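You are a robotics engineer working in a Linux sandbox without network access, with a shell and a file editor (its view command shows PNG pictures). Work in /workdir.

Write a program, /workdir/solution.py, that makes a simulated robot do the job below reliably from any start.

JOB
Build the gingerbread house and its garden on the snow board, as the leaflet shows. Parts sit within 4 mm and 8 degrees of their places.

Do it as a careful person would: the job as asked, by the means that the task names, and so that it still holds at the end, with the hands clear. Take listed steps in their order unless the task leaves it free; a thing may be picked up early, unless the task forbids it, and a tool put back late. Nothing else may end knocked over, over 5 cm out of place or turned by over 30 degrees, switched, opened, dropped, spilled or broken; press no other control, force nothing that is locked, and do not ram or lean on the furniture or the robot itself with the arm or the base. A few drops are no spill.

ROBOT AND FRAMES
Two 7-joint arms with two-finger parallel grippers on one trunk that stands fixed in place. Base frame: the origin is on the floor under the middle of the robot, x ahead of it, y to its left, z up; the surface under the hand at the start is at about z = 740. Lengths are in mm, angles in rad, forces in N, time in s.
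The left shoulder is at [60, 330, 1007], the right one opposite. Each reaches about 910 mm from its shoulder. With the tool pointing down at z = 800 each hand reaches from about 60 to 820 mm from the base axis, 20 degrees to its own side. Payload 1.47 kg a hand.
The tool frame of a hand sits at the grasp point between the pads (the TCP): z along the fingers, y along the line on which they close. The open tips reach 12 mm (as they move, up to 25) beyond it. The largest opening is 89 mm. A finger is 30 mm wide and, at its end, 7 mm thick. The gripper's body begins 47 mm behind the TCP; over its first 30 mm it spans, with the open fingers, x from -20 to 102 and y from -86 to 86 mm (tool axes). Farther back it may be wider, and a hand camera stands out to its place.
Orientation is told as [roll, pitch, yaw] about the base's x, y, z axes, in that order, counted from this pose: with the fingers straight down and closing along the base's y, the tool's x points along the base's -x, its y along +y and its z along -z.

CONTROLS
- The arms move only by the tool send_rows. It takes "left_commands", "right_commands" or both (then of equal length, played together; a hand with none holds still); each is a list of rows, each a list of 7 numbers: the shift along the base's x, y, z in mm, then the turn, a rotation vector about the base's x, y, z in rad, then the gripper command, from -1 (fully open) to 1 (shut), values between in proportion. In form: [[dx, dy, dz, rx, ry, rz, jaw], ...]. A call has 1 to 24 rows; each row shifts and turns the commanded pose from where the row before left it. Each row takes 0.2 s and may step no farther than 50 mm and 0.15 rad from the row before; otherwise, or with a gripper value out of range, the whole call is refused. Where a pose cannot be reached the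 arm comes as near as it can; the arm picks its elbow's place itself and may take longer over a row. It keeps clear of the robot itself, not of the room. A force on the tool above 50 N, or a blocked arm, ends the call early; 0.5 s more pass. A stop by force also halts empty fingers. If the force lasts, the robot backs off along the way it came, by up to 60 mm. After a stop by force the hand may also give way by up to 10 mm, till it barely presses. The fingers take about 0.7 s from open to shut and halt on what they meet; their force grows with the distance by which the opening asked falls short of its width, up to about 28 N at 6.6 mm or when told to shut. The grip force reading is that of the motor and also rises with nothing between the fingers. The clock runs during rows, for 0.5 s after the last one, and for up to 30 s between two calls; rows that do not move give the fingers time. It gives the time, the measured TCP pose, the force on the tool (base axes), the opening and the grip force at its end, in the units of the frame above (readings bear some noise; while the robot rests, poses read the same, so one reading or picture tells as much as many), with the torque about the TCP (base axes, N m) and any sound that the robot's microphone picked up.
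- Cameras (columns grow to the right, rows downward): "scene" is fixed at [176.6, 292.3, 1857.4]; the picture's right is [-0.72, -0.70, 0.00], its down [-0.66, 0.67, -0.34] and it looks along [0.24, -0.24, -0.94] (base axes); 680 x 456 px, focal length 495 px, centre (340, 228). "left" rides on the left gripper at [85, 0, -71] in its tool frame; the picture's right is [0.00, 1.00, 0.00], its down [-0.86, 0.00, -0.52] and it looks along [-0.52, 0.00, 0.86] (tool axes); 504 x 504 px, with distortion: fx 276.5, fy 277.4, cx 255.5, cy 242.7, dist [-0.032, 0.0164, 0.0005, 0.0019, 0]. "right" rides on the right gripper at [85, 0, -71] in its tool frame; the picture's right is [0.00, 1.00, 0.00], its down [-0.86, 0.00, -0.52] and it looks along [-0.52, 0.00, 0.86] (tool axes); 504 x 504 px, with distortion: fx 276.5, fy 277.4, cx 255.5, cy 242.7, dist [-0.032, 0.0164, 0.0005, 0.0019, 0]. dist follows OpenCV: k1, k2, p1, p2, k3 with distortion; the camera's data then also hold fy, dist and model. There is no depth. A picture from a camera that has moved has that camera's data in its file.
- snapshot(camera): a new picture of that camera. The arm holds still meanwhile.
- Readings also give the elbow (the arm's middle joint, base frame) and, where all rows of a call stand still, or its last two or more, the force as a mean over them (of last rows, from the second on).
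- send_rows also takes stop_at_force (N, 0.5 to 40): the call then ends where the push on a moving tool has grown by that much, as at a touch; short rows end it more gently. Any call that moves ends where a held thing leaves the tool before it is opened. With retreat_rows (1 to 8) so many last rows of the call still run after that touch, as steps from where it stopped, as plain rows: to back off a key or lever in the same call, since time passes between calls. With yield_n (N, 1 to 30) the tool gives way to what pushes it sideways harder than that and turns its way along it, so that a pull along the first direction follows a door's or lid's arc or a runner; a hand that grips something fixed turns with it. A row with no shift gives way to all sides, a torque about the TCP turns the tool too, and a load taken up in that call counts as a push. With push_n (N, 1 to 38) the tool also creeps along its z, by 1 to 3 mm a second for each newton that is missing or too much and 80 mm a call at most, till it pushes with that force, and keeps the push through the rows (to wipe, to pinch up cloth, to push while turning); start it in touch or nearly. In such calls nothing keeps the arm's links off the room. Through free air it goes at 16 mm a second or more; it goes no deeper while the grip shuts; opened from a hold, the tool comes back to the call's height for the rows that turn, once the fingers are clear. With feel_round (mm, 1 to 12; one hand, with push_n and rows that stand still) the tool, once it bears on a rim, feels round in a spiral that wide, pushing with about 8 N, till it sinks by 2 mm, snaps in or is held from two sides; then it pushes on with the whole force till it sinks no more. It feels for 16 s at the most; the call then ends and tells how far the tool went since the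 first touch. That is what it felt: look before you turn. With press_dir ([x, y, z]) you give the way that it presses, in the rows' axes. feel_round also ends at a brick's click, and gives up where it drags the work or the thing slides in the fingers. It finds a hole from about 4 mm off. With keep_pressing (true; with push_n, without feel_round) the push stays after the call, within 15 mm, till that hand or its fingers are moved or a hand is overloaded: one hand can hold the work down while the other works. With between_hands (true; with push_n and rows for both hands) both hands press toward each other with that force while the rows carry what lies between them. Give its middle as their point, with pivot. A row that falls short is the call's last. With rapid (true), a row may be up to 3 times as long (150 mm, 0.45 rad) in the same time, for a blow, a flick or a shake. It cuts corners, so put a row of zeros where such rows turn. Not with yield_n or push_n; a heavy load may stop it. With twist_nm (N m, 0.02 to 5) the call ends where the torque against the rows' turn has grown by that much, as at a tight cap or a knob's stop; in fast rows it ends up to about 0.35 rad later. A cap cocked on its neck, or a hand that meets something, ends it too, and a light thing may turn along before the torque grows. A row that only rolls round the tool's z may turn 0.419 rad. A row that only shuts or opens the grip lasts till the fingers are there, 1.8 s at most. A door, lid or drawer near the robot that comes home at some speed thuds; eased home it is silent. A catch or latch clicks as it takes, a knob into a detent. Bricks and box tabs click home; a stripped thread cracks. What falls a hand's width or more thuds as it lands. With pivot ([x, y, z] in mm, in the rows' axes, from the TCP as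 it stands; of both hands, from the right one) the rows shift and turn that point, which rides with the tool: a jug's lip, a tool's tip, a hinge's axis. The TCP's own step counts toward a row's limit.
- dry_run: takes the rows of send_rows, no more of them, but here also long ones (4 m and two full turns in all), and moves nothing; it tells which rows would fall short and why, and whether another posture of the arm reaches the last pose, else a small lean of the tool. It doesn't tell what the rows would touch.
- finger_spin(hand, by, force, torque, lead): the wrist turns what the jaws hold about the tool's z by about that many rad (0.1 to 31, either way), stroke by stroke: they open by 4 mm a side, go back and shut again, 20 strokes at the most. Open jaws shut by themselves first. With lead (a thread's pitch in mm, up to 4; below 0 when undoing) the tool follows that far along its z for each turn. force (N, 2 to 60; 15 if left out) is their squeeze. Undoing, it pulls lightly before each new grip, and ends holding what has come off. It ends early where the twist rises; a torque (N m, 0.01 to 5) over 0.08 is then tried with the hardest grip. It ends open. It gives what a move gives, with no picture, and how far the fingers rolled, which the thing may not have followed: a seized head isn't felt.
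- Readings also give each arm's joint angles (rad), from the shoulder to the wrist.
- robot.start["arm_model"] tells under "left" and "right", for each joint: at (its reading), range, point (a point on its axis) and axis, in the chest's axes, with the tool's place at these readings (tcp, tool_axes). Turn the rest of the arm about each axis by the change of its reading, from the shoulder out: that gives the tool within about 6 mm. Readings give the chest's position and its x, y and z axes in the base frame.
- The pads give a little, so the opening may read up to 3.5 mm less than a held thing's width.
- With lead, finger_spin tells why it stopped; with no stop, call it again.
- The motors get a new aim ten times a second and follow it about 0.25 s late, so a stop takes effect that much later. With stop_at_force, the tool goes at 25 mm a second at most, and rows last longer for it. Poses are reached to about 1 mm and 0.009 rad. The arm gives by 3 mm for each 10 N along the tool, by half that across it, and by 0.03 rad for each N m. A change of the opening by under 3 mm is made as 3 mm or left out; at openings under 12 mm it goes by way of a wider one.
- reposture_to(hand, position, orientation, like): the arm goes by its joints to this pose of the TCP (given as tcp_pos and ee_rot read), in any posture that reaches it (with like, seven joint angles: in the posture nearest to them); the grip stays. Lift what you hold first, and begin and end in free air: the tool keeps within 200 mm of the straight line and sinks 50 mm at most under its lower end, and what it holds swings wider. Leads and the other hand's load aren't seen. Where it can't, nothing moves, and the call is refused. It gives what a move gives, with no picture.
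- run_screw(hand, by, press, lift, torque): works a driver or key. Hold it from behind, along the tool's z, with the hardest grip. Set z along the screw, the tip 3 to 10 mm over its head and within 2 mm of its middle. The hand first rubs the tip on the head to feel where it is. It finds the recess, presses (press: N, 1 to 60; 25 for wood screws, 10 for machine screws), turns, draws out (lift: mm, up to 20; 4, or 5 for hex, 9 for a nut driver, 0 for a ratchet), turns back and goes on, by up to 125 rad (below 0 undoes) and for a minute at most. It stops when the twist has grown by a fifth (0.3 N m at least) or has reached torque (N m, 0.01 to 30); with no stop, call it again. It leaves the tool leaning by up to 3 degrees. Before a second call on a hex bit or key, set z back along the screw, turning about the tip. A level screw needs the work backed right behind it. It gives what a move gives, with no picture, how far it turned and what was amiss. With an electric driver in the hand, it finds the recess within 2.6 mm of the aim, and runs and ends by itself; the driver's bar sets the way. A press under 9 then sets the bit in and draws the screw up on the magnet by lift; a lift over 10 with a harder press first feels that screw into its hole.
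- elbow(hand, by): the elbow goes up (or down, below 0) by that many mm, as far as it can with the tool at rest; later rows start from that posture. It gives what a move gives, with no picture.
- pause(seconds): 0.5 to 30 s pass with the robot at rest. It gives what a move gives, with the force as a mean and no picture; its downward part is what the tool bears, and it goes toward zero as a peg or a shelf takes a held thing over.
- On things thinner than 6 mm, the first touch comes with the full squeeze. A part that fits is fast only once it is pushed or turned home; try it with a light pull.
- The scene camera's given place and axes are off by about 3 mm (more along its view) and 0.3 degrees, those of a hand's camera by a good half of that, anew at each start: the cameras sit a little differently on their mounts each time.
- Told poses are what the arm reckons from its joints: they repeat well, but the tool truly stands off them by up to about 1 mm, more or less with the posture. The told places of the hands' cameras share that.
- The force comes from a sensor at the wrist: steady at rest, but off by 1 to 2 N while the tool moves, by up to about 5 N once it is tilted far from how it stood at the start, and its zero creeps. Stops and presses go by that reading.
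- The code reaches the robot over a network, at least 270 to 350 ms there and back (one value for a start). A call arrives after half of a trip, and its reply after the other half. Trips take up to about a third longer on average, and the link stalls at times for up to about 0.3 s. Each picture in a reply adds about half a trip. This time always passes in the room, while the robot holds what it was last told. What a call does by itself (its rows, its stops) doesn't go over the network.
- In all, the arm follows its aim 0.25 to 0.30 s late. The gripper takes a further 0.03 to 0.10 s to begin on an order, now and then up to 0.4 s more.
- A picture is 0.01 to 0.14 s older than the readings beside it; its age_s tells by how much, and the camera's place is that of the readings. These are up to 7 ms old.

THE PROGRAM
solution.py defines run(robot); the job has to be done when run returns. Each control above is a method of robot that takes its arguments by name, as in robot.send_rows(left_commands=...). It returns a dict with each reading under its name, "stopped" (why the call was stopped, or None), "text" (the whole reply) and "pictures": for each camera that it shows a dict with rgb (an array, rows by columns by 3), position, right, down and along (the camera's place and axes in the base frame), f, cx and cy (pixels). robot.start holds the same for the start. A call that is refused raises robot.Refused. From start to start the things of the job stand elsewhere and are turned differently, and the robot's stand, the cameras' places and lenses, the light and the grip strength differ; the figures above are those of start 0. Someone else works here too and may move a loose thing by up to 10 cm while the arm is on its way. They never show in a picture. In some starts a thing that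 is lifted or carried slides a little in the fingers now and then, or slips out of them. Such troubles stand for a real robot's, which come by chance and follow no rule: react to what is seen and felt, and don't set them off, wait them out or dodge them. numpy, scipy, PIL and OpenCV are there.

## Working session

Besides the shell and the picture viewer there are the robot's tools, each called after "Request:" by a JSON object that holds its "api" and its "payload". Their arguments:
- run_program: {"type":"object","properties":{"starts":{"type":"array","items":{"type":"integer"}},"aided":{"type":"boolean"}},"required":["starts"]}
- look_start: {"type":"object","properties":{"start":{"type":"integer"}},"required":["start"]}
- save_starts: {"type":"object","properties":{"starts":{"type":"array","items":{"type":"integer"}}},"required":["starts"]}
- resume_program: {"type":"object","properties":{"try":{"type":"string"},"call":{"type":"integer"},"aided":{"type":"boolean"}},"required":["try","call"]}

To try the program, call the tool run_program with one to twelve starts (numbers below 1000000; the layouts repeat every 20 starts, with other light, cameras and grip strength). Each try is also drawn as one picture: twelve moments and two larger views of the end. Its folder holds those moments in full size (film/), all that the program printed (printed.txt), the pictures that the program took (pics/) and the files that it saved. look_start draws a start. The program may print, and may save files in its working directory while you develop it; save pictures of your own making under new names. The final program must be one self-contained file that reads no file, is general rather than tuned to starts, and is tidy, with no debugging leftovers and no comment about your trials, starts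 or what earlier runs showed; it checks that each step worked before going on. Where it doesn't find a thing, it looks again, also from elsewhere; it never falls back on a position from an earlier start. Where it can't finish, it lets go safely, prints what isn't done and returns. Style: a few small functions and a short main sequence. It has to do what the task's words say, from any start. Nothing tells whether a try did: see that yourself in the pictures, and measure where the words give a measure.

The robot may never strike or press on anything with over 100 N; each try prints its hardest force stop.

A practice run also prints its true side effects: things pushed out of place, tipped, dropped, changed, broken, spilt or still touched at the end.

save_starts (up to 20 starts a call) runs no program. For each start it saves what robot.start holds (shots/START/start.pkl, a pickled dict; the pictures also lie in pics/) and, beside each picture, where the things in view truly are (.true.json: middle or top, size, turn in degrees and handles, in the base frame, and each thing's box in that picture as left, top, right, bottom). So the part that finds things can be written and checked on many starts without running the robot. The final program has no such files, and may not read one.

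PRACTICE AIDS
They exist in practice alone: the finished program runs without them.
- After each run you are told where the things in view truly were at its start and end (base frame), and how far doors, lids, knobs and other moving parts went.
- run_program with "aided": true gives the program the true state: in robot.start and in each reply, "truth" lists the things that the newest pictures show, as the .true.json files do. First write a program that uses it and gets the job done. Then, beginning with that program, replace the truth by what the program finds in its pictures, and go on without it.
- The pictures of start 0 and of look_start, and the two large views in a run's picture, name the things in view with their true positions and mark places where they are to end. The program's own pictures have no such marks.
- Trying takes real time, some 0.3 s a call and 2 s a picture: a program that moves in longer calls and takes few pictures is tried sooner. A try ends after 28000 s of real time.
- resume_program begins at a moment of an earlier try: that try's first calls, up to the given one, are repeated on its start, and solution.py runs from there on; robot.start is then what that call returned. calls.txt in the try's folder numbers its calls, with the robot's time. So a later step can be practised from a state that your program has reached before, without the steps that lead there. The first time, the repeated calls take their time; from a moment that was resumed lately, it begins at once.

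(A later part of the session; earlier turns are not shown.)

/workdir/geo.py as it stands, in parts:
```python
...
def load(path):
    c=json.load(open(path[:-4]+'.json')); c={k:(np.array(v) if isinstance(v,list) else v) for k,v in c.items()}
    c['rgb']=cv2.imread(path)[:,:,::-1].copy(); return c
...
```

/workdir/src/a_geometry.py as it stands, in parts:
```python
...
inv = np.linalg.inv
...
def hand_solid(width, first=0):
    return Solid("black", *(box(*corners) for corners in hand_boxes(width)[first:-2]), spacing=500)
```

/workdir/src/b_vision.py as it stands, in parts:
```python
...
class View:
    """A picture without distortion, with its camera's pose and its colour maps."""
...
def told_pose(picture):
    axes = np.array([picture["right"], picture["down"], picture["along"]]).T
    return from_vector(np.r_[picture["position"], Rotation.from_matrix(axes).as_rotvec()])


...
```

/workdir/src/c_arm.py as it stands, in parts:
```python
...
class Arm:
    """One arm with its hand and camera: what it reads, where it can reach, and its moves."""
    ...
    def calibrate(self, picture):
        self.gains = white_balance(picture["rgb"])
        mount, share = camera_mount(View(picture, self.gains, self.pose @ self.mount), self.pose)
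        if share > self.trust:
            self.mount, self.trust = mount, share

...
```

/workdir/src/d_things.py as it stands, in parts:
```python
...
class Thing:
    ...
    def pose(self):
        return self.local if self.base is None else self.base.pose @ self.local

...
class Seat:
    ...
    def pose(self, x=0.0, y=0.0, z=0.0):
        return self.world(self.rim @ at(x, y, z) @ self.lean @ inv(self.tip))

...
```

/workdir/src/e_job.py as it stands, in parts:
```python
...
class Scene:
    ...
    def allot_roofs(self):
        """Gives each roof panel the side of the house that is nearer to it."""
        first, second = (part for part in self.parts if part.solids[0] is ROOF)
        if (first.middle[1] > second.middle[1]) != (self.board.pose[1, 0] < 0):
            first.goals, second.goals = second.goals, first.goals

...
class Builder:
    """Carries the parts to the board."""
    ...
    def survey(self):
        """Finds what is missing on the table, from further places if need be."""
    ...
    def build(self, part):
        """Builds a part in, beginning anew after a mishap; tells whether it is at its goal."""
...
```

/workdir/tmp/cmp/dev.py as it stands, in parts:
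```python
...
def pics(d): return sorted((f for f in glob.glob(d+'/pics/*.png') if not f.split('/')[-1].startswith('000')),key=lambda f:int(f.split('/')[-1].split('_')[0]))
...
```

Request:
{"api": "run_program", "payload": {"starts": [300,301,302,303,304,305,306,307,308,309,310,311]}}

```text
start 300: the program ran to its end; ended at 1516 s after 693 calls; force stops 0; side effects: none; picture: runs/033_start300/film.png
truly, at the start (base frame, mm): snow board middle [415.0, 99.0, 750.0], turned -92.0 degrees; gable wall middle [566.0, 405.0, 814.0], turned -92.0 degrees; gable wall middle [604.0, 404.0, 814.0], turned -92.0 degrees; chocolate door panel middle [465.0, -135.0, 777.0], turned -90.0 degrees; lower tree piece middle [424.0, -240.0, 774.0], turned -90.0 degrees; lower tree piece middle [464.0, -240.0, 774.0], turned -90.0 degrees; biscuit fence middle [505.0, -135.0, 769.0], turned -90.0 degrees; biscuit fence middle [545.0, -135.0, 769.0], turned -90.0 degrees; side wall middle [490.0, 407.0, 777.0], turned -92.0 degrees; roof panel middle [347.0, 465.0, 751.0], turned -115.0 degrees; upper tree piece middle [504.0, -240.0, 781.0], turned -90.0 degrees; side wall middle [528.0, 406.0, 777.0], turned -92.0 degrees; roof panel middle [317.0, -147.0, 751.0], turned -86.0 degrees; upper tree piece middle [544.0, -240.0, 781.0], turned -90.0 degrees; red lollipop middle [578.0, -43.0, 748.0], turned -138.0 degrees; yellow lollipop middle [260.0, 78.0, 748.0], turned -23.0 degrees
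truly, at the end (base frame, mm): snow board middle [415.0, 99.0, 750.0], turned -92.0 degrees; gable wall middle [395.0, 100.0, 815.0], turned 88.0 degrees; gable wall middle [485.0, 97.0, 815.0], turned 88.0 degrees; chocolate door panel middle [382.0, 100.0, 778.0], turned -92.0 degrees; lower tree piece middle [398.0, 214.0, 775.0], turned -92.0 degrees; lower tree piece middle [391.0, -13.0, 775.0], turned 88.0 degrees; biscuit fence middle [338.0, 187.0, 770.0], turned 88.0 degrees; biscuit fence middle [332.0, 16.0, 770.0], turned 88.0 degrees; side wall middle [441.0, 141.0, 790.0], turned 178.0 degrees; roof panel middle [441.0, 142.0, 856.0], turned 178.0 degrees; upper tree piece middle [399.0, 214.0, 795.0], turned 178.0 degrees; side wall middle [439.0, 56.0, 790.0], turned 179.0 degrees; roof panel middle [439.0, 55.0, 856.0], turned -2.0 degrees; upper tree piece middle [391.0, -12.0, 795.0], turned 178.0 degrees; red lollipop middle [337.0, 128.0, 775.0], turned 92.0 degrees; yellow lollipop middle [336.0, 75.0, 775.0], turned 76.0 degrees
solution.py:1094: UserWarning: Gimbal lock detected. Setting third angle to zero since it is not possible to uniquely determine all angles.
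  places = search.run(near, radius, hints)
Trouble with the roof panel: the fingers missed it
Trouble with the red lollipop: stopped in row 22 (right hand): the held thing left the tool; the commanded pose is now the measured one
Trouble with the yellow lollipop: reposture_to was refused for the right arm: it found no way there; nothing moved

start 301: the program ran to its end; ended at 1270 s after 587 calls; force stops 0; side effects: none; picture: runs/033_start301/film.png
truly, at the start (base frame, mm): snow board middle [426.0, -66.0, 750.0], turned -84.0 degrees; gable wall middle [579.0, 218.0, 814.0], turned -82.0 degrees; gable wall middle [617.0, 223.0, 814.0], turned -82.0 degrees; chocolate door panel middle [520.0, -290.0, 777.0], turned -90.0 degrees; lower tree piece middle [480.0, -395.0, 774.0], turned -90.0 degrees; lower tree piece middle [520.0, -395.0, 774.0], turned -90.0 degrees; biscuit fence middle [560.0, -290.0, 769.0], turned -90.0 degrees; biscuit fence middle [600.0, -290.0, 769.0], turned -90.0 degrees; side wall middle [504.0, 207.0, 777.0], turned -82.0 degrees; roof panel middle [371.0, 254.0, 751.0], turned 174.0 degrees; upper tree piece middle [560.0, -395.0, 781.0], turned -90.0 degrees; side wall middle [541.0, 212.0, 777.0], turned -82.0 degrees; roof panel middle [374.0, -452.0, 751.0], turned 106.0 degrees; upper tree piece middle [600.0, -395.0, 781.0], turned -90.0 degrees; red lollipop middle [694.0, -195.0, 748.0], turned -12.0 degrees; yellow lollipop middle [692.0, -373.0, 748.0], turned 13.0 degrees
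truly, at the end (base frame, mm): snow board middle [426.0, -66.0, 750.0], turned -84.0 degrees; gable wall middle [407.0, -69.0, 815.0], turned -84.0 degrees; gable wall middle [496.0, -59.0, 815.0], turned -84.0 degrees; chocolate door panel middle [394.0, -71.0, 778.0], turned 96.0 degrees; lower tree piece middle [394.0, 44.0, 775.0], turned 96.0 degrees; lower tree piece middle [418.0, -182.0, 775.0], turned -84.0 degrees; biscuit fence middle [337.0, 10.0, 770.0], turned 96.0 degrees; biscuit fence middle [356.0, -160.0, 770.0], turned 96.0 degrees; roof panel middle [447.0, -21.0, 856.0], turned -174.0 degrees; upper tree piece middle [395.0, 45.0, 795.0], turned 6.0 degrees; side wall middle [457.0, -107.0, 790.0], turned 6.0 degrees; roof panel middle [457.0, -107.0, 856.0], turned 6.0 degrees; upper tree piece middle [418.0, -182.0, 795.0], turned 6.0 degrees; red lollipop middle [346.0, -48.0, 775.0], turned 85.0 degrees; yellow lollipop middle [352.0, -102.0, 775.0], turned 32.0 degrees; candy stick middle [453.0, -64.0, 891.0], turned 96.0 degrees
solution.py:1094: UserWarning: Gimbal lock detected. Setting third angle to zero since it is not possible to uniquely determine all angles.
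  places = search.run(near, radius, hints)

start 302: the program ran to its end; ended at 1307 s after 578 calls; force stops 0; side effects: none; picture: runs/033_start302/film.png
truly, at the start (base frame, mm): snow board middle [407.0, 52.0, 750.0], turned -92.0 degrees; gable wall middle [503.0, 313.0, 814.0], turned -105.0 degrees; gable wall middle [540.0, 302.0, 814.0], turned -105.0 degrees; chocolate door panel middle [511.0, -200.0, 777.0], turned -99.0 degrees; lower tree piece middle [456.0, -298.0, 774.0], turned -99.0 degrees; lower tree piece middle [496.0, -304.0, 774.0], turned -99.0 degrees; biscuit fence middle [551.0, -206.0, 769.0], turned -99.0 degrees; biscuit fence middle [591.0, -212.0, 769.0], turned -99.0 degrees; side wall middle [430.0, 333.0, 777.0], turned -105.0 degrees; roof panel middle [284.0, 317.0, 751.0], turned -83.0 degrees; upper tree piece middle [535.0, -310.0, 781.0], turned -99.0 degrees; side wall middle [467.0, 323.0, 777.0], turned -105.0 degrees; roof panel middle [331.0, -214.0, 751.0], turned -101.0 degrees; upper tree piece middle [575.0, -316.0, 781.0], turned -99.0 degrees; red lollipop middle [249.0, 37.0, 748.0], turned -88.0 degrees; yellow lollipop middle [595.0, -28.0, 748.0], turned -70.0 degrees
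truly, at the end (base frame, mm): snow board middle [407.0, 52.0, 750.0], turned -92.0 degrees; gable wall middle [387.0, 52.0, 815.0], turned 88.0 degrees; gable wall middle [477.0, 49.0, 815.0], turned 88.0 degrees; chocolate door panel middle [374.0, 52.0, 778.0], turned -92.0 degrees; lower tree piece middle [390.0, 166.0, 775.0], turned -92.0 degrees; lower tree piece middle [383.0, -61.0, 775.0], turned 88.0 degrees; biscuit fence middle [329.0, 140.0, 770.0], turned 88.0 degrees; biscuit fence middle [324.0, -31.0, 770.0], turned 88.0 degrees; side wall middle [433.0, 94.0, 790.0], turned 178.0 degrees; roof panel middle [435.0, 94.0, 856.0], turned 178.0 degrees; upper tree piece middle [390.0, 166.0, 795.0], turned 177.0 degrees; side wall middle [431.0, 8.0, 790.0], turned 178.0 degrees; roof panel middle [431.0, 7.0, 856.0], turned -2.0 degrees; upper tree piece middle [383.0, -61.0, 795.0], turned 178.0 degrees; red lollipop middle [330.0, 81.0, 775.0], turned 122.0 degrees; yellow lollipop middle [328.0, 28.0, 775.0], turned 76.0 degrees
solution.py:1094: UserWarning: Gimbal lock detected. Setting third angle to zero since it is not possible to uniquely determine all angles.
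  places = search.run(near, radius, hints)

start 303: the program ran to its end; ended at 1265 s after 587 calls; force stops 0; side effects: none; picture: runs/033_start303/film.png
truly, at the start (base frame, mm): snow board middle [506.0, -10.0, 750.0], turned -83.0 degrees; gable wall middle [659.0, 292.0, 814.0], turned -127.0 degrees; gable wall middle [690.0, 269.0, 814.0], turned -127.0 degrees; chocolate door panel middle [570.0, -240.0, 777.0], turned -90.0 degrees; lower tree piece middle [530.0, -345.0, 774.0], turned -90.0 degrees; lower tree piece middle [570.0, -345.0, 774.0], turned -90.0 degrees; biscuit fence middle [610.0, -240.0, 769.0], turned -90.0 degrees; biscuit fence middle [650.0, -240.0, 769.0], turned -90.0 degrees; side wall middle [599.0, 338.0, 777.0], turned -127.0 degrees; roof panel middle [434.0, 263.0, 751.0], turned -85.0 degrees; upper tree piece middle [610.0, -345.0, 781.0], turned -90.0 degrees; side wall middle [629.0, 315.0, 777.0], turned -127.0 degrees; roof panel middle [437.0, -293.0, 751.0], turned 83.0 degrees; upper tree piece middle [650.0, -345.0, 781.0], turned -90.0 degrees; red lollipop middle [334.0, -165.0, 748.0], turned -97.0 degrees; yellow lollipop middle [728.0, -259.0, 748.0], turned -22.0 degrees
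truly, at the end (base frame, mm): snow board middle [506.0, -10.0, 750.0], turned -83.0 degrees; gable wall middle [486.0, -13.0, 815.0], turned 97.0 degrees; gable wall middle [576.0, -1.0, 815.0], turned 97.0 degrees; chocolate door panel middle [473.0, -14.0, 778.0], turned 97.0 degrees; lower tree piece middle [472.0, 99.0, 775.0], turned 97.0 degrees; lower tree piece middle [501.0, -125.0, 775.0], turned -83.0 degrees; biscuit fence middle [415.0, 64.0, 770.0], turned 97.0 degrees; biscuit fence middle [438.0, -105.0, 770.0], turned 97.0 degrees; side wall middle [526.0, 35.0, 790.0], turned -173.0 degrees; roof panel middle [527.0, 36.0, 856.0], turned -172.0 degrees; upper tree piece middle [472.0, 99.0, 795.0], turned 7.0 degrees; side wall middle [536.0, -50.0, 790.0], turned -173.0 degrees; roof panel middle [537.0, -50.0, 856.0], turned 8.0 degrees; upper tree piece middle [501.0, -125.0, 795.0], turned 7.0 degrees; red lollipop middle [425.0, 5.0, 776.0], turned 116.0 degrees; yellow lollipop middle [432.0, -46.0, 775.0], turned 55.0 degrees

start 304: the program ran to its end; ended at 281 s after 106 calls; force stops 0; side effects: none; picture: runs/033_start304/film.png
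truly, at the start (base frame, mm): snow board middle [467.0, 92.0, 750.0], turned -84.0 degrees; gable wall middle [600.0, 401.0, 814.0], turned -107.0 degrees; gable wall middle [636.0, 390.0, 814.0], turned -107.0 degrees; chocolate door panel middle [569.0, -147.0, 777.0], turned -90.0 degrees; lower tree piece middle [529.0, -252.0, 774.0], turned -90.0 degrees; lower tree piece middle [569.0, -252.0, 774.0], turned -90.0 degrees; biscuit fence middle [609.0, -147.0, 769.0], turned -90.0 degrees; biscuit fence middle [649.0, -147.0, 769.0], turned -90.0 degrees; side wall middle [527.0, 423.0, 777.0], turned -107.0 degrees; roof panel middle [389.0, 431.0, 751.0], turned -118.0 degrees; upper tree piece middle [609.0, -252.0, 781.0], turned -90.0 degrees; side wall middle [564.0, 412.0, 777.0], turned -107.0 degrees; roof panel middle [387.0, -257.0, 751.0], turned -4.0 degrees; upper tree piece middle [649.0, -252.0, 781.0], turned -90.0 degrees; red lollipop middle [299.0, 137.0, 748.0], turned 3.0 degrees; yellow lollipop middle [312.0, -18.0, 748.0], turned -9.0 degrees
truly, at the end (base frame, mm): snow board middle [467.0, 92.0, 750.0], turned -84.0 degrees; gable wall middle [600.0, 401.0, 814.0], turned -107.0 degrees; gable wall middle [636.0, 390.0, 814.0], turned -107.0 degrees; chocolate door panel middle [569.0, -147.0, 777.0], turned -90.0 degrees; lower tree piece middle [529.0, -252.0, 774.0], turned -90.0 degrees; lower tree piece middle [569.0, -252.0, 774.0], turned -90.0 degrees; biscuit fence middle [609.0, -147.0, 769.0], turned -90.0 degrees; biscuit fence middle [649.0, -147.0, 769.0], turned -90.0 degrees; side wall middle [527.0, 423.0, 777.0], turned -107.0 degrees; roof panel middle [389.0, 431.0, 751.0], turned -118.0 degrees; upper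 tree piece middle [609.0, -252.0, 781.0], turned -90.0 degrees; side wall middle [564.0, 412.0, 777.0], turned -107.0 degrees; roof panel middle [387.0, -257.0, 751.0], turned -4.0 degrees; upper tree piece middle [649.0, -252.0, 781.0], turned -90.0 degrees; red lollipop middle [299.0, 137.0, 748.0], turned 3.0 degrees; yellow lollipop middle [312.0, -18.0, 748.0], turned -9.0 degrees
solution.py:1094: UserWarning: Gimbal lock detected. Setting third angle to zero since it is not possible to uniquely determine all angles.
  places = search.run(near, radius, hints)
Trouble with the gable: it is not in its place
Not built in: gable, gable, side wall, side wall, door, roof panel, roof panel, candy stick, lower tree, lower tree, upper tree, upper tree, fence, fence, red lollipop, yellow lollipop

start 305: the program ran to its end; ended at 1191 s after 549 calls; force stops 0; side effects: none; picture: runs/033_start305/film.png
truly, at the start (base frame, mm): snow board middle [483.0, 38.0, 750.0], turned -90.0 degrees; gable wall middle [620.0, 319.0, 814.0], turned -76.0 degrees; gable wall middle [657.0, 328.0, 814.0], turned -76.0 degrees; chocolate door panel middle [523.0, -221.0, 777.0], turned -66.0 degrees; lower tree piece middle [530.0, -333.0, 774.0], turned -66.0 degrees; lower tree piece middle [566.0, -316.0, 774.0], turned -66.0 degrees; biscuit fence middle [559.0, -204.0, 769.0], turned -66.0 degrees; biscuit fence middle [596.0, -187.0, 769.0], turned -66.0 degrees; side wall middle [546.0, 300.0, 777.0], turned -76.0 degrees; roof panel middle [334.0, 447.0, 751.0], turned -80.0 degrees; upper tree piece middle [603.0, -300.0, 781.0], turned -66.0 degrees; side wall middle [583.0, 309.0, 777.0], turned -76.0 degrees; roof panel middle [356.0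, -323.0, 751.0], turned -10.0 degrees; upper tree piece middle [639.0, -283.0, 781.0], turned -66.0 degrees; red lollipop middle [337.0, -69.0, 748.0], turned -14.0 degrees; yellow lollipop middle [323.0, 197.0, 748.0], turned -41.0 degrees
truly, at the end (base frame, mm): snow board middle [483.0, 38.0, 750.0], turned -90.0 degrees; gable wall middle [464.0, 38.0, 815.0], turned -90.0 degrees; gable wall middle [554.0, 38.0, 815.0], turned -90.0 degrees; chocolate door panel middle [450.0, 37.0, 778.0], turned 90.0 degrees; lower tree piece middle [462.0, 152.0, 775.0], turned 90.0 degrees; lower tree piece middle [464.0, -75.0, 775.0], turned -90.0 degrees; biscuit fence middle [403.0, 124.0, 770.0], turned 90.0 degrees; biscuit fence middle [404.0, -47.0, 770.0], turned 91.0 degrees; side wall middle [510.0, 82.0, 790.0], turned 0.0 degrees; roof panel middle [509.0, 82.0, 856.0], turned -180.0 degrees; upper tree piece middle [462.0, 152.0, 795.0], turned 0.0 degrees; side wall middle [508.0, -4.0, 790.0], turned 0.0 degrees; roof panel middle [509.0, -5.0, 856.0], turned 0.0 degrees; upper tree piece middle [463.0, -75.0, 795.0], turned 1.0 degrees; red lollipop middle [405.0, 65.0, 775.0], turned 95.0 degrees; yellow lollipop middle [407.0, 9.0, 776.0], turned 49.0 degrees
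solution.py:1094: UserWarning: Gimbal lock detected. Setting third angle to zero since it is not possible to uniquely determine all angles.
  places = search.run(near, radius, hints)

start 306: the program ran to its end; ended at 1272 s after 576 calls; force stops 0; side effects: none; picture: runs/033_start306/film.png
truly, at the start (base frame, mm): snow board middle [510.0, -64.0, 750.0], turned 82.0 degrees; gable wall middle [628.0, 214.0, 814.0], turned -85.0 degrees; gable wall middle [666.0, 217.0, 814.0], turned -85.0 degrees; chocolate door panel middle [564.0, -327.0, 777.0], turned -80.0 degrees; lower tree piece middle [544.0, -437.0, 774.0], turned -80.0 degrees; lower tree piece middle [583.0, -430.0, 774.0], turned -80.0 degrees; biscuit fence middle [604.0, -320.0, 769.0], turned -80.0 degrees; biscuit fence middle [643.0, -312.0, 769.0], turned -80.0 degrees; side wall middle [552.0, 208.0, 777.0], turned -85.0 degrees; roof panel middle [430.0, 187.0, 751.0], turned -166.0 degrees; upper tree piece middle [622.0, -423.0, 781.0], turned -80.0 degrees; side wall middle [590.0, 211.0, 777.0], turned -85.0 degrees; roof panel middle [406.0, -315.0, 751.0], turned -90.0 degrees; upper tree piece middle [662.0, -416.0, 781.0], turned -80.0 degrees; red lollipop middle [399.0, -455.0, 748.0], turned 44.0 degrees; yellow lollipop middle [646.0, -491.0, 755.0], turned -5.0 degrees
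truly, at the end (base frame, mm): snow board middle [510.0, -64.0, 750.0], turned 82.0 degrees; gable wall middle [530.0, -66.0, 815.0], turned -98.0 degrees; gable wall middle [441.0, -54.0, 815.0], turned -98.0 degrees; chocolate door panel middle [543.0, -67.0, 778.0], turned -97.0 degrees; lower tree piece middle [514.0, -179.0, 775.0], turned -98.0 degrees; lower tree piece middle [544.0, 46.0, 775.0], turned 82.0 degrees; biscuit fence middle [578.0, -159.0, 770.0], turned -98.0 degrees; biscuit fence middle [600.0, 11.0, 770.0], turned -97.0 degrees; side wall middle [480.0, -103.0, 790.0], turned -8.0 degrees; roof panel middle [492.0, -17.0, 856.0], turned 172.0 degrees; upper tree piece middle [513.0, -178.0, 795.0], turned -7.0 degrees; roof panel middle [480.0, -103.0, 856.0], turned -8.0 degrees; upper tree piece middle [544.0, 45.0, 795.0], turned -7.0 degrees; red lollipop middle [584.0, -100.0, 775.0], turned -109.0 degrees; yellow lollipop middle [591.0, -47.0, 775.0], turned -138.0 degrees; candy stick middle [486.0, -60.0, 891.0], turned 82.0 degrees
solution.py:1094: UserWarning: Gimbal lock detected. Setting third angle to zero since it is not possible to uniquely determine all angles.
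  places = search.run(near, radius, hints)
Trouble with the yellow lollipop: it is not in its place

start 307: the program ran to its end; ended at 1410 s after 616 calls; force stops 0; side effects: none; picture: runs/033_start307/film.png
truly, at the start (base frame, mm): snow board middle [431.0, 6.0, 750.0], turned -89.0 degrees; gable wall middle [562.0, 299.0, 814.0], turned -75.0 degrees; gable wall middle [599.0, 308.0, 814.0], turned -75.0 degrees; chocolate door panel middle [430.0, -228.0, 777.0], turned -90.0 degrees; lower tree piece middle [390.0, -332.0, 774.0], turned -90.0 degrees; lower tree piece middle [430.0, -333.0, 774.0], turned -90.0 degrees; biscuit fence middle [470.0, -228.0, 769.0], turned -90.0 degrees; biscuit fence middle [510.0, -228.0, 769.0], turned -90.0 degrees; side wall middle [489.0, 280.0, 777.0], turned -75.0 degrees; roof panel middle [344.0, 319.0, 751.0], turned -150.0 degrees; upper tree piece middle [470.0, -333.0, 781.0], turned -90.0 degrees; side wall middle [525.0, 289.0, 777.0], turned -75.0 degrees; roof panel middle [299.0, -252.0, 751.0], turned -93.0 degrees; upper tree piece middle [510.0, -333.0, 781.0], turned -90.0 degrees; red lollipop middle [280.0, -128.0, 748.0], turned -137.0 degrees; yellow lollipop middle [573.0, -463.0, 748.0], turned 105.0 degrees
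truly, at the end (base frame, mm): snow board middle [431.0, 6.0, 750.0], turned -89.0 degrees; gable wall middle [412.0, 6.0, 815.0], turned -89.0 degrees; gable wall middle [502.0, 8.0, 815.0], turned -89.0 degrees; chocolate door panel middle [399.0, 4.0, 778.0], turned 91.0 degrees; lower tree piece middle [408.0, 119.0, 775.0], turned -89.0 degrees; lower tree piece middle [414.0, -108.0, 775.0], turned 92.0 degrees; biscuit fence middle [349.0, 89.0, 770.0], turned 91.0 degrees; biscuit fence middle [353.0, -81.0, 770.0], turned 92.0 degrees; roof panel middle [455.0, 50.0, 856.0], turned -179.0 degrees; upper tree piece middle [409.0, 119.0, 795.0], turned -179.0 degrees; side wall middle [458.0, -36.0, 790.0], turned 2.0 degrees; roof panel middle [459.0, -37.0, 856.0], turned 1.0 degrees; upper tree piece middle [413.0, -108.0, 795.0], turned -178.0 degrees; red lollipop middle [353.0, 31.0, 775.0], turned 95.0 degrees; yellow lollipop middle [354.0, -23.0, 775.0], turned 138.0 degrees; candy stick middle [459.0, 7.0, 891.0], turned -89.0 degrees
solution.py:1094: UserWarning: Gimbal lock detected. Setting third angle to zero since it is not possible to uniquely determine all angles.
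  places = search.run(near, radius, hints)
Trouble with the yellow lollipop: stopped in row 19 (right hand): the held thing left the tool; the commanded pose is now the measured one

start 308: the program ran to its end; ended at 1490 s after 692 calls; force stops 0; side effects: none; picture: runs/033_start308/film.png
truly, at the start (base frame, mm): snow board middle [449.0, 100.0, 750.0], turned 98.0 degrees; gable wall middle [562.0, 395.0, 814.0], turned -111.0 degrees; gable wall middle [598.0, 381.0, 814.0], turned -111.0 degrees; chocolate door panel middle [560.0, -162.0, 777.0], turned -82.0 degrees; lower tree piece middle [536.0, -272.0, 774.0], turned -82.0 degrees; lower tree piece middle [575.0, -266.0, 774.0], turned -82.0 degrees; biscuit fence middle [600.0, -156.0, 769.0], turned -82.0 degrees; biscuit fence middle [639.0, -150.0, 769.0], turned -82.0 degrees; side wall middle [491.0, 422.0, 777.0], turned -111.0 degrees; roof panel middle [347.0, 479.0, 751.0], turned 120.0 degrees; upper tree piece middle [615.0, -260.0, 781.0], turned -82.0 degrees; side wall middle [527.0, 408.0, 777.0], turned -111.0 degrees; roof panel middle [407.0, -178.0, 751.0], turned -98.0 degrees; upper tree piece middle [654.0, -254.0, 781.0], turned -82.0 degrees; red lollipop middle [356.0, -312.0, 748.0], turned 12.0 degrees; yellow lollipop middle [279.0, -153.0, 748.0], turned 9.0 degrees
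truly, at the end (base frame, mm): snow board middle [449.0, 100.0, 750.0], turned 98.0 degrees; gable wall middle [469.0, 103.0, 815.0], turned 98.0 degrees; gable wall middle [380.0, 91.0, 815.0], turned -82.0 degrees; chocolate door panel middle [482.0, 105.0, 778.0], turned 98.0 degrees; lower tree piece middle [485.0, -9.0, 775.0], turned -83.0 degrees; lower tree piece middle [455.0, 215.0, 775.0], turned -82.0 degrees; biscuit fence middle [540.0, 26.0, 770.0], turned -82.0 degrees; biscuit fence middle [518.0, 195.0, 770.0], turned 98.0 degrees; side wall middle [431.0, 54.0, 790.0], turned -172.0 degrees; roof panel middle [418.0, 140.0, 856.0], turned -172.0 degrees; upper tree piece middle [486.0, -9.0, 795.0], turned 7.0 degrees; side wall middle [419.0, 139.0, 790.0], turned -173.0 degrees; roof panel middle [431.0, 54.0, 856.0], turned 8.0 degrees; upper tree piece middle [456.0, 217.0, 795.0], turned 8.0 degrees; red lollipop middle [530.0, 84.0, 775.0], turned -64.0 degrees; yellow lollipop middle [521.0, 139.0, 776.0], turned -139.0 degrees
solution.py:1094: UserWarning: Gimbal lock detected. Setting third angle to zero since it is not possible to uniquely determine all angles.
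  places = search.run(near, radius, hints)
Trouble with the gable: stopped in row 5 (left hand): the held thing left the tool; the commanded pose is now the measured one
Trouble with the gable: stopped in row 17 (left hand): the held thing left the tool; the commanded pose is now the measured one
Trouble with the roof panel: the fingers missed it

start 309: the program ran to its end; ended at 1381 s after 615 calls; force stops 0; side effects: none; picture: runs/033_start309/film.png
truly, at the start (base frame, mm): snow board middle [525.0, -2.0, 750.0], turned -73.0 degrees; gable wall middle [710.0, 296.0, 814.0], turned -71.0 degrees; gable wall middle [745.0, 308.0, 814.0], turned -71.0 degrees; chocolate door panel middle [620.0, -240.0, 777.0], turned -90.0 degrees; lower tree piece middle [580.0, -345.0, 774.0], turned -90.0 degrees; lower tree piece middle [620.0, -345.0, 774.0], turned -90.0 degrees; biscuit fence middle [660.0, -240.0, 769.0], turned -90.0 degrees; biscuit fence middle [700.0, -240.0, 769.0], turned -90.0 degrees; side wall middle [638.0, 271.0, 777.0], turned -71.0 degrees; roof panel middle [477.0, 329.0, 751.0], turned 162.0 degrees; upper tree piece middle [660.0, -345.0, 781.0], turned -90.0 degrees; side wall middle [674.0, 283.0, 777.0], turned -71.0 degrees; roof panel middle [454.0, -305.0, 751.0], turned 142.0 degrees; upper tree piece middle [700.0, -345.0, 781.0], turned -90.0 degrees; red lollipop middle [635.0, -452.0, 748.0], turned 67.0 degrees; yellow lollipop middle [746.0, -105.0, 748.0], turned 134.0 degrees
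truly, at the end (base frame, mm): snow board middle [526.0, -3.0, 750.0], turned -73.0 degrees; gable wall middle [507.0, -8.0, 815.0], turned -73.0 degrees; gable wall middle [592.0, 18.0, 815.0], turned -73.0 degrees; chocolate door panel middle [494.0, -13.0, 778.0], turned -73.0 degrees; lower tree piece middle [473.0, 100.0, 775.0], turned 107.0 degrees; lower tree piece middle [540.0, -117.0, 775.0], turned -73.0 degrees; biscuit fence middle [424.0, 56.0, 770.0], turned 107.0 degrees; biscuit fence middle [474.0, -108.0, 770.0], turned 107.0 degrees; roof panel middle [537.0, 47.0, 856.0], turned -163.0 degrees; upper tree piece middle [474.0, 101.0, 795.0], turned 17.0 degrees; roof panel middle [564.0, -36.0, 856.0], turned 17.0 degrees; upper tree piece middle [539.0, -117.0, 795.0], turned -163.0 degrees; red lollipop middle [443.0, 0.0, 775.0], turned 141.0 degrees; yellow lollipop middle [458.0, -51.0, 775.0], turned 66.0 degrees; candy stick middle [550.0, 5.0, 891.0], turned -73.0 degrees
solution.py:1094: UserWarning: Gimbal lock detected. Setting third angle to zero since it is not possible to uniquely determine all angles.
  places = search.run(near, radius, hints)
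Trouble with the yellow lollipop: no grip reaches both its place and its goal

start 310: the program ran to its end; ended at 1255 s after 567 calls; force stops 0; side effects: none; picture: runs/033_start310/film.png
truly, at the start (base frame, mm): snow board middle [453.0, 2.0, 750.0], turned -84.0 degrees; gable wall middle [613.0, 273.0, 814.0], turned -84.0 degrees; gable wall middle [650.0, 277.0, 814.0], turned -84.0 degrees; chocolate door panel middle [561.0, -280.0, 777.0], turned -104.0 degrees; lower tree piece middle [498.0, -372.0, 774.0], turned -104.0 degrees; lower tree piece middle [537.0, -382.0, 774.0], turned -104.0 degrees; biscuit fence middle [600.0, -289.0, 769.0], turned -104.0 degrees; biscuit fence middle [639.0, -298.0, 769.0], turned -104.0 degrees; side wall middle [537.0, 265.0, 777.0], turned -84.0 degrees; roof panel middle [420.0, 392.0, 751.0], turned 7.0 degrees; upper tree piece middle [576.0, -391.0, 781.0], turned -104.0 degrees; side wall middle [575.0, 269.0, 777.0], turned -84.0 degrees; roof panel middle [362.0, -346.0, 751.0], turned -105.0 degrees; upper tree piece middle [614.0, -401.0, 781.0], turned -104.0 degrees; red lollipop middle [287.0, -192.0, 748.0], turned -63.0 degrees; yellow lollipop middle [292.0, 46.0, 748.0], turned 171.0 degrees
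truly, at the end (base frame, mm): snow board middle [453.0, 2.0, 750.0], turned -84.0 degrees; gable wall middle [433.0, -1.0, 815.0], turned -84.0 degrees; gable wall middle [523.0, 9.0, 815.0], turned -84.0 degrees; chocolate door panel middle [420.0, -3.0, 778.0], turned 96.0 degrees; lower tree piece middle [421.0, 113.0, 775.0], turned -84.0 degrees; lower tree piece middle [445.0, -113.0, 775.0], turned 96.0 degrees; biscuit fence middle [364.0, 78.0, 770.0], turned 96.0 degrees; biscuit fence middle [382.0, -92.0, 770.0], turned 96.0 degrees; side wall middle [474.0, 48.0, 790.0], turned 6.0 degrees; roof panel middle [473.0, 47.0, 856.0], turned -174.0 degrees; upper tree piece middle [421.0, 113.0, 795.0], turned -174.0 degrees; side wall middle [482.0, -39.0, 790.0], turned 6.0 degrees; roof panel middle [483.0, -39.0, 856.0], turned 6.0 degrees; upper tree piece middle [446.0, -113.0, 795.0], turned -174.0 degrees; red lollipop middle [372.0, 21.0, 775.0], turned 84.0 degrees; yellow lollipop middle [378.0, -33.0, 775.0], turned 85.0 degrees
solution.py:1094: UserWarning: Gimbal lock detected. Setting third angle to zero since it is not possible to uniquely determine all angles.
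  places = search.run(near, radius, hints)

start 311: the program ran to its end; ended at 3530 s after 1396 calls; force stops 0; side effects: gh fence1 broken; picture: runs/033_start311/film.png
truly, at the start (base frame, mm): snow board middle [377.0, 68.0, 750.0], turned 179.0 degrees; gable wall middle [615.0, 310.0, 814.0], turned -102.0 degrees; gable wall middle [653.0, 302.0, 814.0], turned -102.0 degrees; chocolate door panel middle [456.0, -204.0, 777.0], turned -90.0 degrees; lower tree piece middle [416.0, -309.0, 774.0], turned -90.0 degrees; lower tree piece middle [456.0, -309.0, 774.0], turned -90.0 degrees; biscuit fence middle [496.0, -204.0, 769.0], turned -90.0 degrees; biscuit fence middle [536.0, -205.0, 769.0], turned -90.0 degrees; side wall middle [541.0, 326.0, 777.0], turned -102.0 degrees; roof panel middle [406.0, 300.0, 751.0], turned 77.0 degrees; upper tree piece middle [496.0, -309.0, 781.0], turned -90.0 degrees; side wall middle [578.0, 318.0, 777.0], turned -102.0 degrees; roof panel middle [322.0, -140.0, 751.0], turned -89.0 degrees; upper tree piece middle [536.0, -310.0, 781.0], turned -90.0 degrees; red lollipop middle [512.0, -89.0, 748.0], turned -41.0 degrees; yellow lollipop middle [630.0, -232.0, 748.0], turned -33.0 degrees
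truly, at the end (base frame, mm): snow board middle [377.0, 68.0, 750.0], turned 179.0 degrees; gable wall middle [378.0, 88.0, 815.0], turned 179.0 degrees; gable wall middle [376.0, -2.0, 815.0], turned 179.0 degrees; lower tree piece middle [491.0, 85.0, 775.0], turned 179.0 degrees; lower tree piece middle [264.0, 90.0, 775.0], turned -1.0 degrees; biscuit fence middle [464.0, 146.0, 770.0], turned -1.0 degrees; biscuit fence middle [-17305.0, 8493.0, -59978.0], turned -1.0 degrees; side wall middle [420.0, 42.0, 790.0], turned 89.0 degrees; roof panel middle [333.0, 44.0, 856.0], turned -91.0 degrees; upper tree piece middle [490.0, 86.0, 795.0], turned -91.0 degrees; side wall middle [334.0, 43.0, 790.0], turned 89.0 degrees; roof panel middle [420.0, 42.0, 856.0], turned 89.0 degrees; upper tree piece middle [264.0, 90.0, 795.0], turned -91.0 degrees; red lollipop middle [512.0, -89.0, 748.0], turned -41.0 degrees; yellow lollipop middle [630.0, -232.0, 748.0], turned -33.0 degrees; candy stick middle [377.0, 41.0, 891.0], turned 179.0 degrees
solution.py:1094: UserWarning: Gimbal lock detected. Setting third angle to zero since it is not possible to uniquely determine all angles.
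  places = search.run(near, radius, hints)
Trouble with the roof panel: stopped in row 6 (left hand): the held thing left the tool; the commanded pose is now the measured one
Trouble with the fence: it slipped out of the fingers
Trouble with the fence: it is not in its place
Trouble with the fence: it is not in its place
Trouble with the fence: it is not in its place
Trouble with the fence: no grip reaches both its place and its goal
Trouble with the fence: no grip reaches both its place and its goal
Trouble with the fence: no grip reaches both its place and its goal
Trouble with the fence: no grip reaches both its place and its goal
Trouble with the fence: it is not in its place
Trouble with the fence: no grip reaches both its place and its goal
Trouble with the fence: it is not in its place
Trouble with the fence: the fingers missed it
Trouble with the fence: it is not in its place
Not built in: fence, red lollipop, yellow lollipop
```

```bash
cd /workdir; cat runs/033_start304/printed.txt; cut -c1-170 runs/033_start304/calls.txt | head -40; ls runs/033_start304/pics | head -50; cat mv.py
```

```text
solution.py:1094: UserWarning: Gimbal lock detected. Setting third angle to zero since it is not possible to uniquely determine all angles.
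  places = search.run(near, radius, hints)
Trouble with the gable: it is not in its place
Not built in: gable, gable, side wall, side wall, door, roof panel, roof panel, candy stick, lower tree, lower tree, upper tree, upper tree, fence, fence, red lollipop, yellow lollipop
1 0.3 s dry_run
2 4.5 s send_rows
3 5.6 s send_rows
4 6.0 s dry_run
5 9.5 s send_rows
6 10.9 s pause
7 11.3 s snapshot
8 12.1 s dry_run
9 17.1 s send_rows
10 18.3 s send_rows
11 18.7 s dry_run
12 22.2 s send_rows
13 23.6 s pause
14 24.0 s snapshot
15 55.9 s send_rows
16 56.4 s dry_run
17 62.1 s send_rows
18 65.5 s send_rows
19 66.9 s pause
20 67.3 s snapshot
21 72.3 s send_rows
22 76.1 s send_rows
23 77.6 s send_rows
24 78.0 s dry_run
25 83.3 s send_rows
26 84.7 s pause
27 85.1 s snapshot
28 86.6 s send_rows
29 87.0 s dry_run
30 92.4 s send_rows
31 93.7 s pause
32 94.1 s snapshot
33 95.6 s send_rows
34 96.0 s dry_run
35 100.9 s send_rows
36 102.3 s pause
37 102.7 s snapshot
38 111.3 s dry_run
39 114.6 s send_rows
40 115.7 s send_rows
000_left.json
000_left.png
000_right.json
000_right.png
000_scene.json
000_scene.png
009_right.json
009_right.png
018_left.json
018_left.png
026_left.json
026_left.png
037_left.json
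037_left.png
043_left.json
043_left.png
049_left.json
049_left.png
058_right.json
058_right.png
070_left.json
070_left.png
079_left.json
079_left.png
086_left.json
086_left.png
092_left.json
092_left.png
101_right.json
101_right.png
110_left.json
110_left.png
117_left.json
117_left.png
124_left.json
124_left.png
131_left.json
131_left.png
# python3 mv.py cols size run:pic run:pic ...
from dev import *
cols,size=int(sys.argv[1]),int(sys.argv[2]); ims=[]
for a in sys.argv[3:]:
    d,k=a.split(':'); d=glob.glob(f'runs/{d}*')[0] if '/' not in d else d
    p=load(pics(d)[int(k)-1]); im=up(p['rgb']) if p['rgb'].shape[0]==504 else p['rgb'][:,112:568].copy()
    im=cv2.resize(im,(size,size),interpolation=cv2.INTER_CUBIC); cv2.putText(im,a,(5,20),0,.6,(255,0,0),2); ims.append(im)
tile(ims,cols)
```

View /workdir/runs/033_start304/film.png

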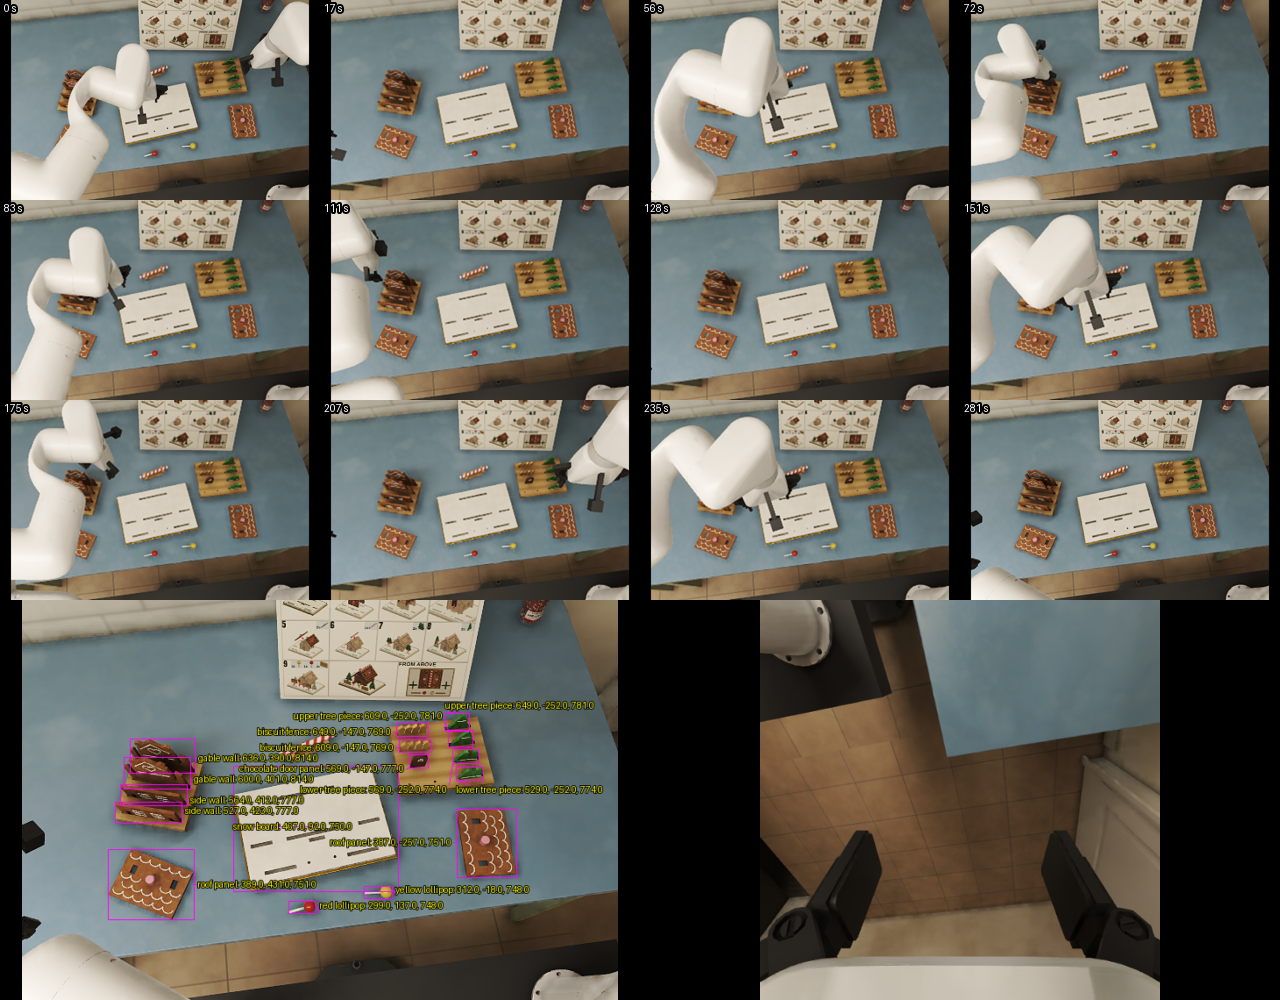

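```bash
cd /workdir && export OMP_NUM_THREADS=1 && ls -l --time-style=+%H:%M runs/033*/film.png | awk '{print $6,$7}' | tr '\n' ' '; cat geo.py | head -20; cat > t55.py <<'E'
# replay the vision of an unaided try on its pictures (moves are faked): t55.py RUNDIR npics
from dev import *
os.environ['NOLOG']='0'
d='runs/'+sys.argv[1]; N=int(sys.argv[2]); P=pics(d)
class R(Fake):
    Refused=ValueError
r=R(int(d.split('start')[1]))
b=Builder(r); MOUNT0={a.side:a.mount.copy() for a in b.arms}
VIEWS=[]
def look(s):
    if STATE['pic']>=N: raise SystemExit
    f=P[STATE['pic']]; STATE['pic']+=1; p=load(f); assert s.side in f,(s.side,f)
    s.pose=told_pose(p)@inv(told_pose(load(d+f'/pics/000_{s.side}.png')))@START[s.side]
    if s.width>88: s.calibrate(p)
    v=View(p,s.gains,s.pose@s.mount); v.hand=hand_solid(s.width),s.pose; v.pic,v.gains,v.width=p,s.gains,s.width; VIEWS.append(v)
    print('  LOOK',STATE['pic'],s.side,vec(s.pose),'gains',s.gains,'trust',round(float(s.trust),2)); return v
def start_pose(side):
    return told_pose(load(d+f'/pics/000_{side}.png'))@inv(MOUNT0[side])
START={s:start_pose(s) for s in('left','right')}
Arm.look=look; Arm.travel=lambda s,g:setattr(s,'pose',g); Arm.park=lambda s:None; Arm.move=lambda s,*p,**k:setattr(s,'pose',p[-1])
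Arm.set_width=lambda s,*w:setattr(s,'width',min(88.7,w[-1])); Arm.feel=lambda s,g,**k:setattr(s,'pose',g)
if __name__=='__main__':
    b.survey(); b.scene.allot_roofs(); STATE['cfg']={}; STATE['parts']=b.scene.parts
    b.build(b.scene.parts[0])
E
timeout 500 python3 t55.py 033_start304 6 2>&1 | cut -c1-200 | grep -v "find \(red\|yell\|roof\|cand\|leaf\|snow\|gard\)"; NOLOG=0 python3 mv.py 3 420 033_start304:{1,2,3,4,5,6} >/dev/null
```

```text
00:00 runs/033_start300/film.png 00:00 runs/033_start301/film.png 00:00 runs/033_start302/film.png 00:00 runs/033_start303/film.png 00:00 runs/033_start304/film.png 00:00 runs/033_start305/film.png 00:00 runs/033_start306/film.png 00:00 runs/033_start307/film.png 00:00 runs/033_start308/film.png 00:00 runs/033_start309/film.png 00:00 runs/033_start310/film.png 00:00 runs/033_start311/film.png import numpy as np, cv2, json, pickle
def load(path):
    c=json.load(open(path[:-4]+'.json')); c={k:(np.array(v) if isinstance(v,list) else v) for k,v in c.items()}
    c['rgb']=cv2.imread(path)[:,:,::-1].copy(); return c
def KD(c):
    K=np.array([[c['f'],0,c['cx']],[0,c.get('fy',c['f']),c['cy']],[0,0,1.]]); return K,np.array(c.get('dist',np.zeros(5)),float)
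def Rm(c): 
    R=np.array([c['right'],c['down'],c['along']],float); u,_,v=np.linalg.svd(R); return u@v
def proj(c,P):
    P=np.asarray(P,float); q=(P.reshape(-1,3)-c['position'])@Rm(c).T
    K,D=KD(c); x=q[:,0]/q[:,2]; y=q[:,1]/q[:,2]; r2=x*x+y*y
    k=1+D[0]*r2+D[1]*r2*r2
    xd=x*k+2*D[2]*x*y+D[3]*(r2+2*x*x); yd=y*k+D[2]*(r2+2*y*y)+2*D[3]*x*y
    return np.stack([K[0,0]*xd+K[0,2],K[1,1]*yd+K[1,2]],-1).reshape(P.shape[:-1]+(2,))
def rays(c,uv):
    K,D=KD(c); n=cv2.undistortPoints(np.asarray(uv,float).reshape(-1,1,2),K,D).reshape(-1,2)
    return np.c_[n,np.ones(len(n))]@Rm(c)
def hit(c,uv,z):
    d=rays(c,uv); return c['position']+d*((z-c['position'][2])/d[:,2])[:,None]
def rect(c,o,ex,ey,xr,yr,s):
  LOOK 1 right [ 374.9 -170.1 1179.7  179.8    0.2  168. ] gains [0.96 0.99 1.06] trust 0.93
  LOOK 2 left [ 376.3  170.4 1179.5  180.     0.2 -168. ] gains [0.93 1.   1.08] trust 0.93
  LOOK 3 left [566.6 353.  939.1 179.9  -0.5 -16.7] gains [0.93 1.   1.08] trust 0.93
  LOOK 4 left [ 467.6  240.4 1039.9  179.8   -0.  -155. ] gains [0.93 1.   1.08] trust 0.93
Trouble with the gable: the fingers missed it
  LOOK 5 left [ 632.4  228.7 1040.  -179.9   -0.1  -35.3] gains [0.94 1.   1.07] trust 0.93
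  LOOK 6 left [ 573.9  395.3 1040.   179.8    0.2   84.8] gains [0.96 1.   1.05] trust 0.93
```

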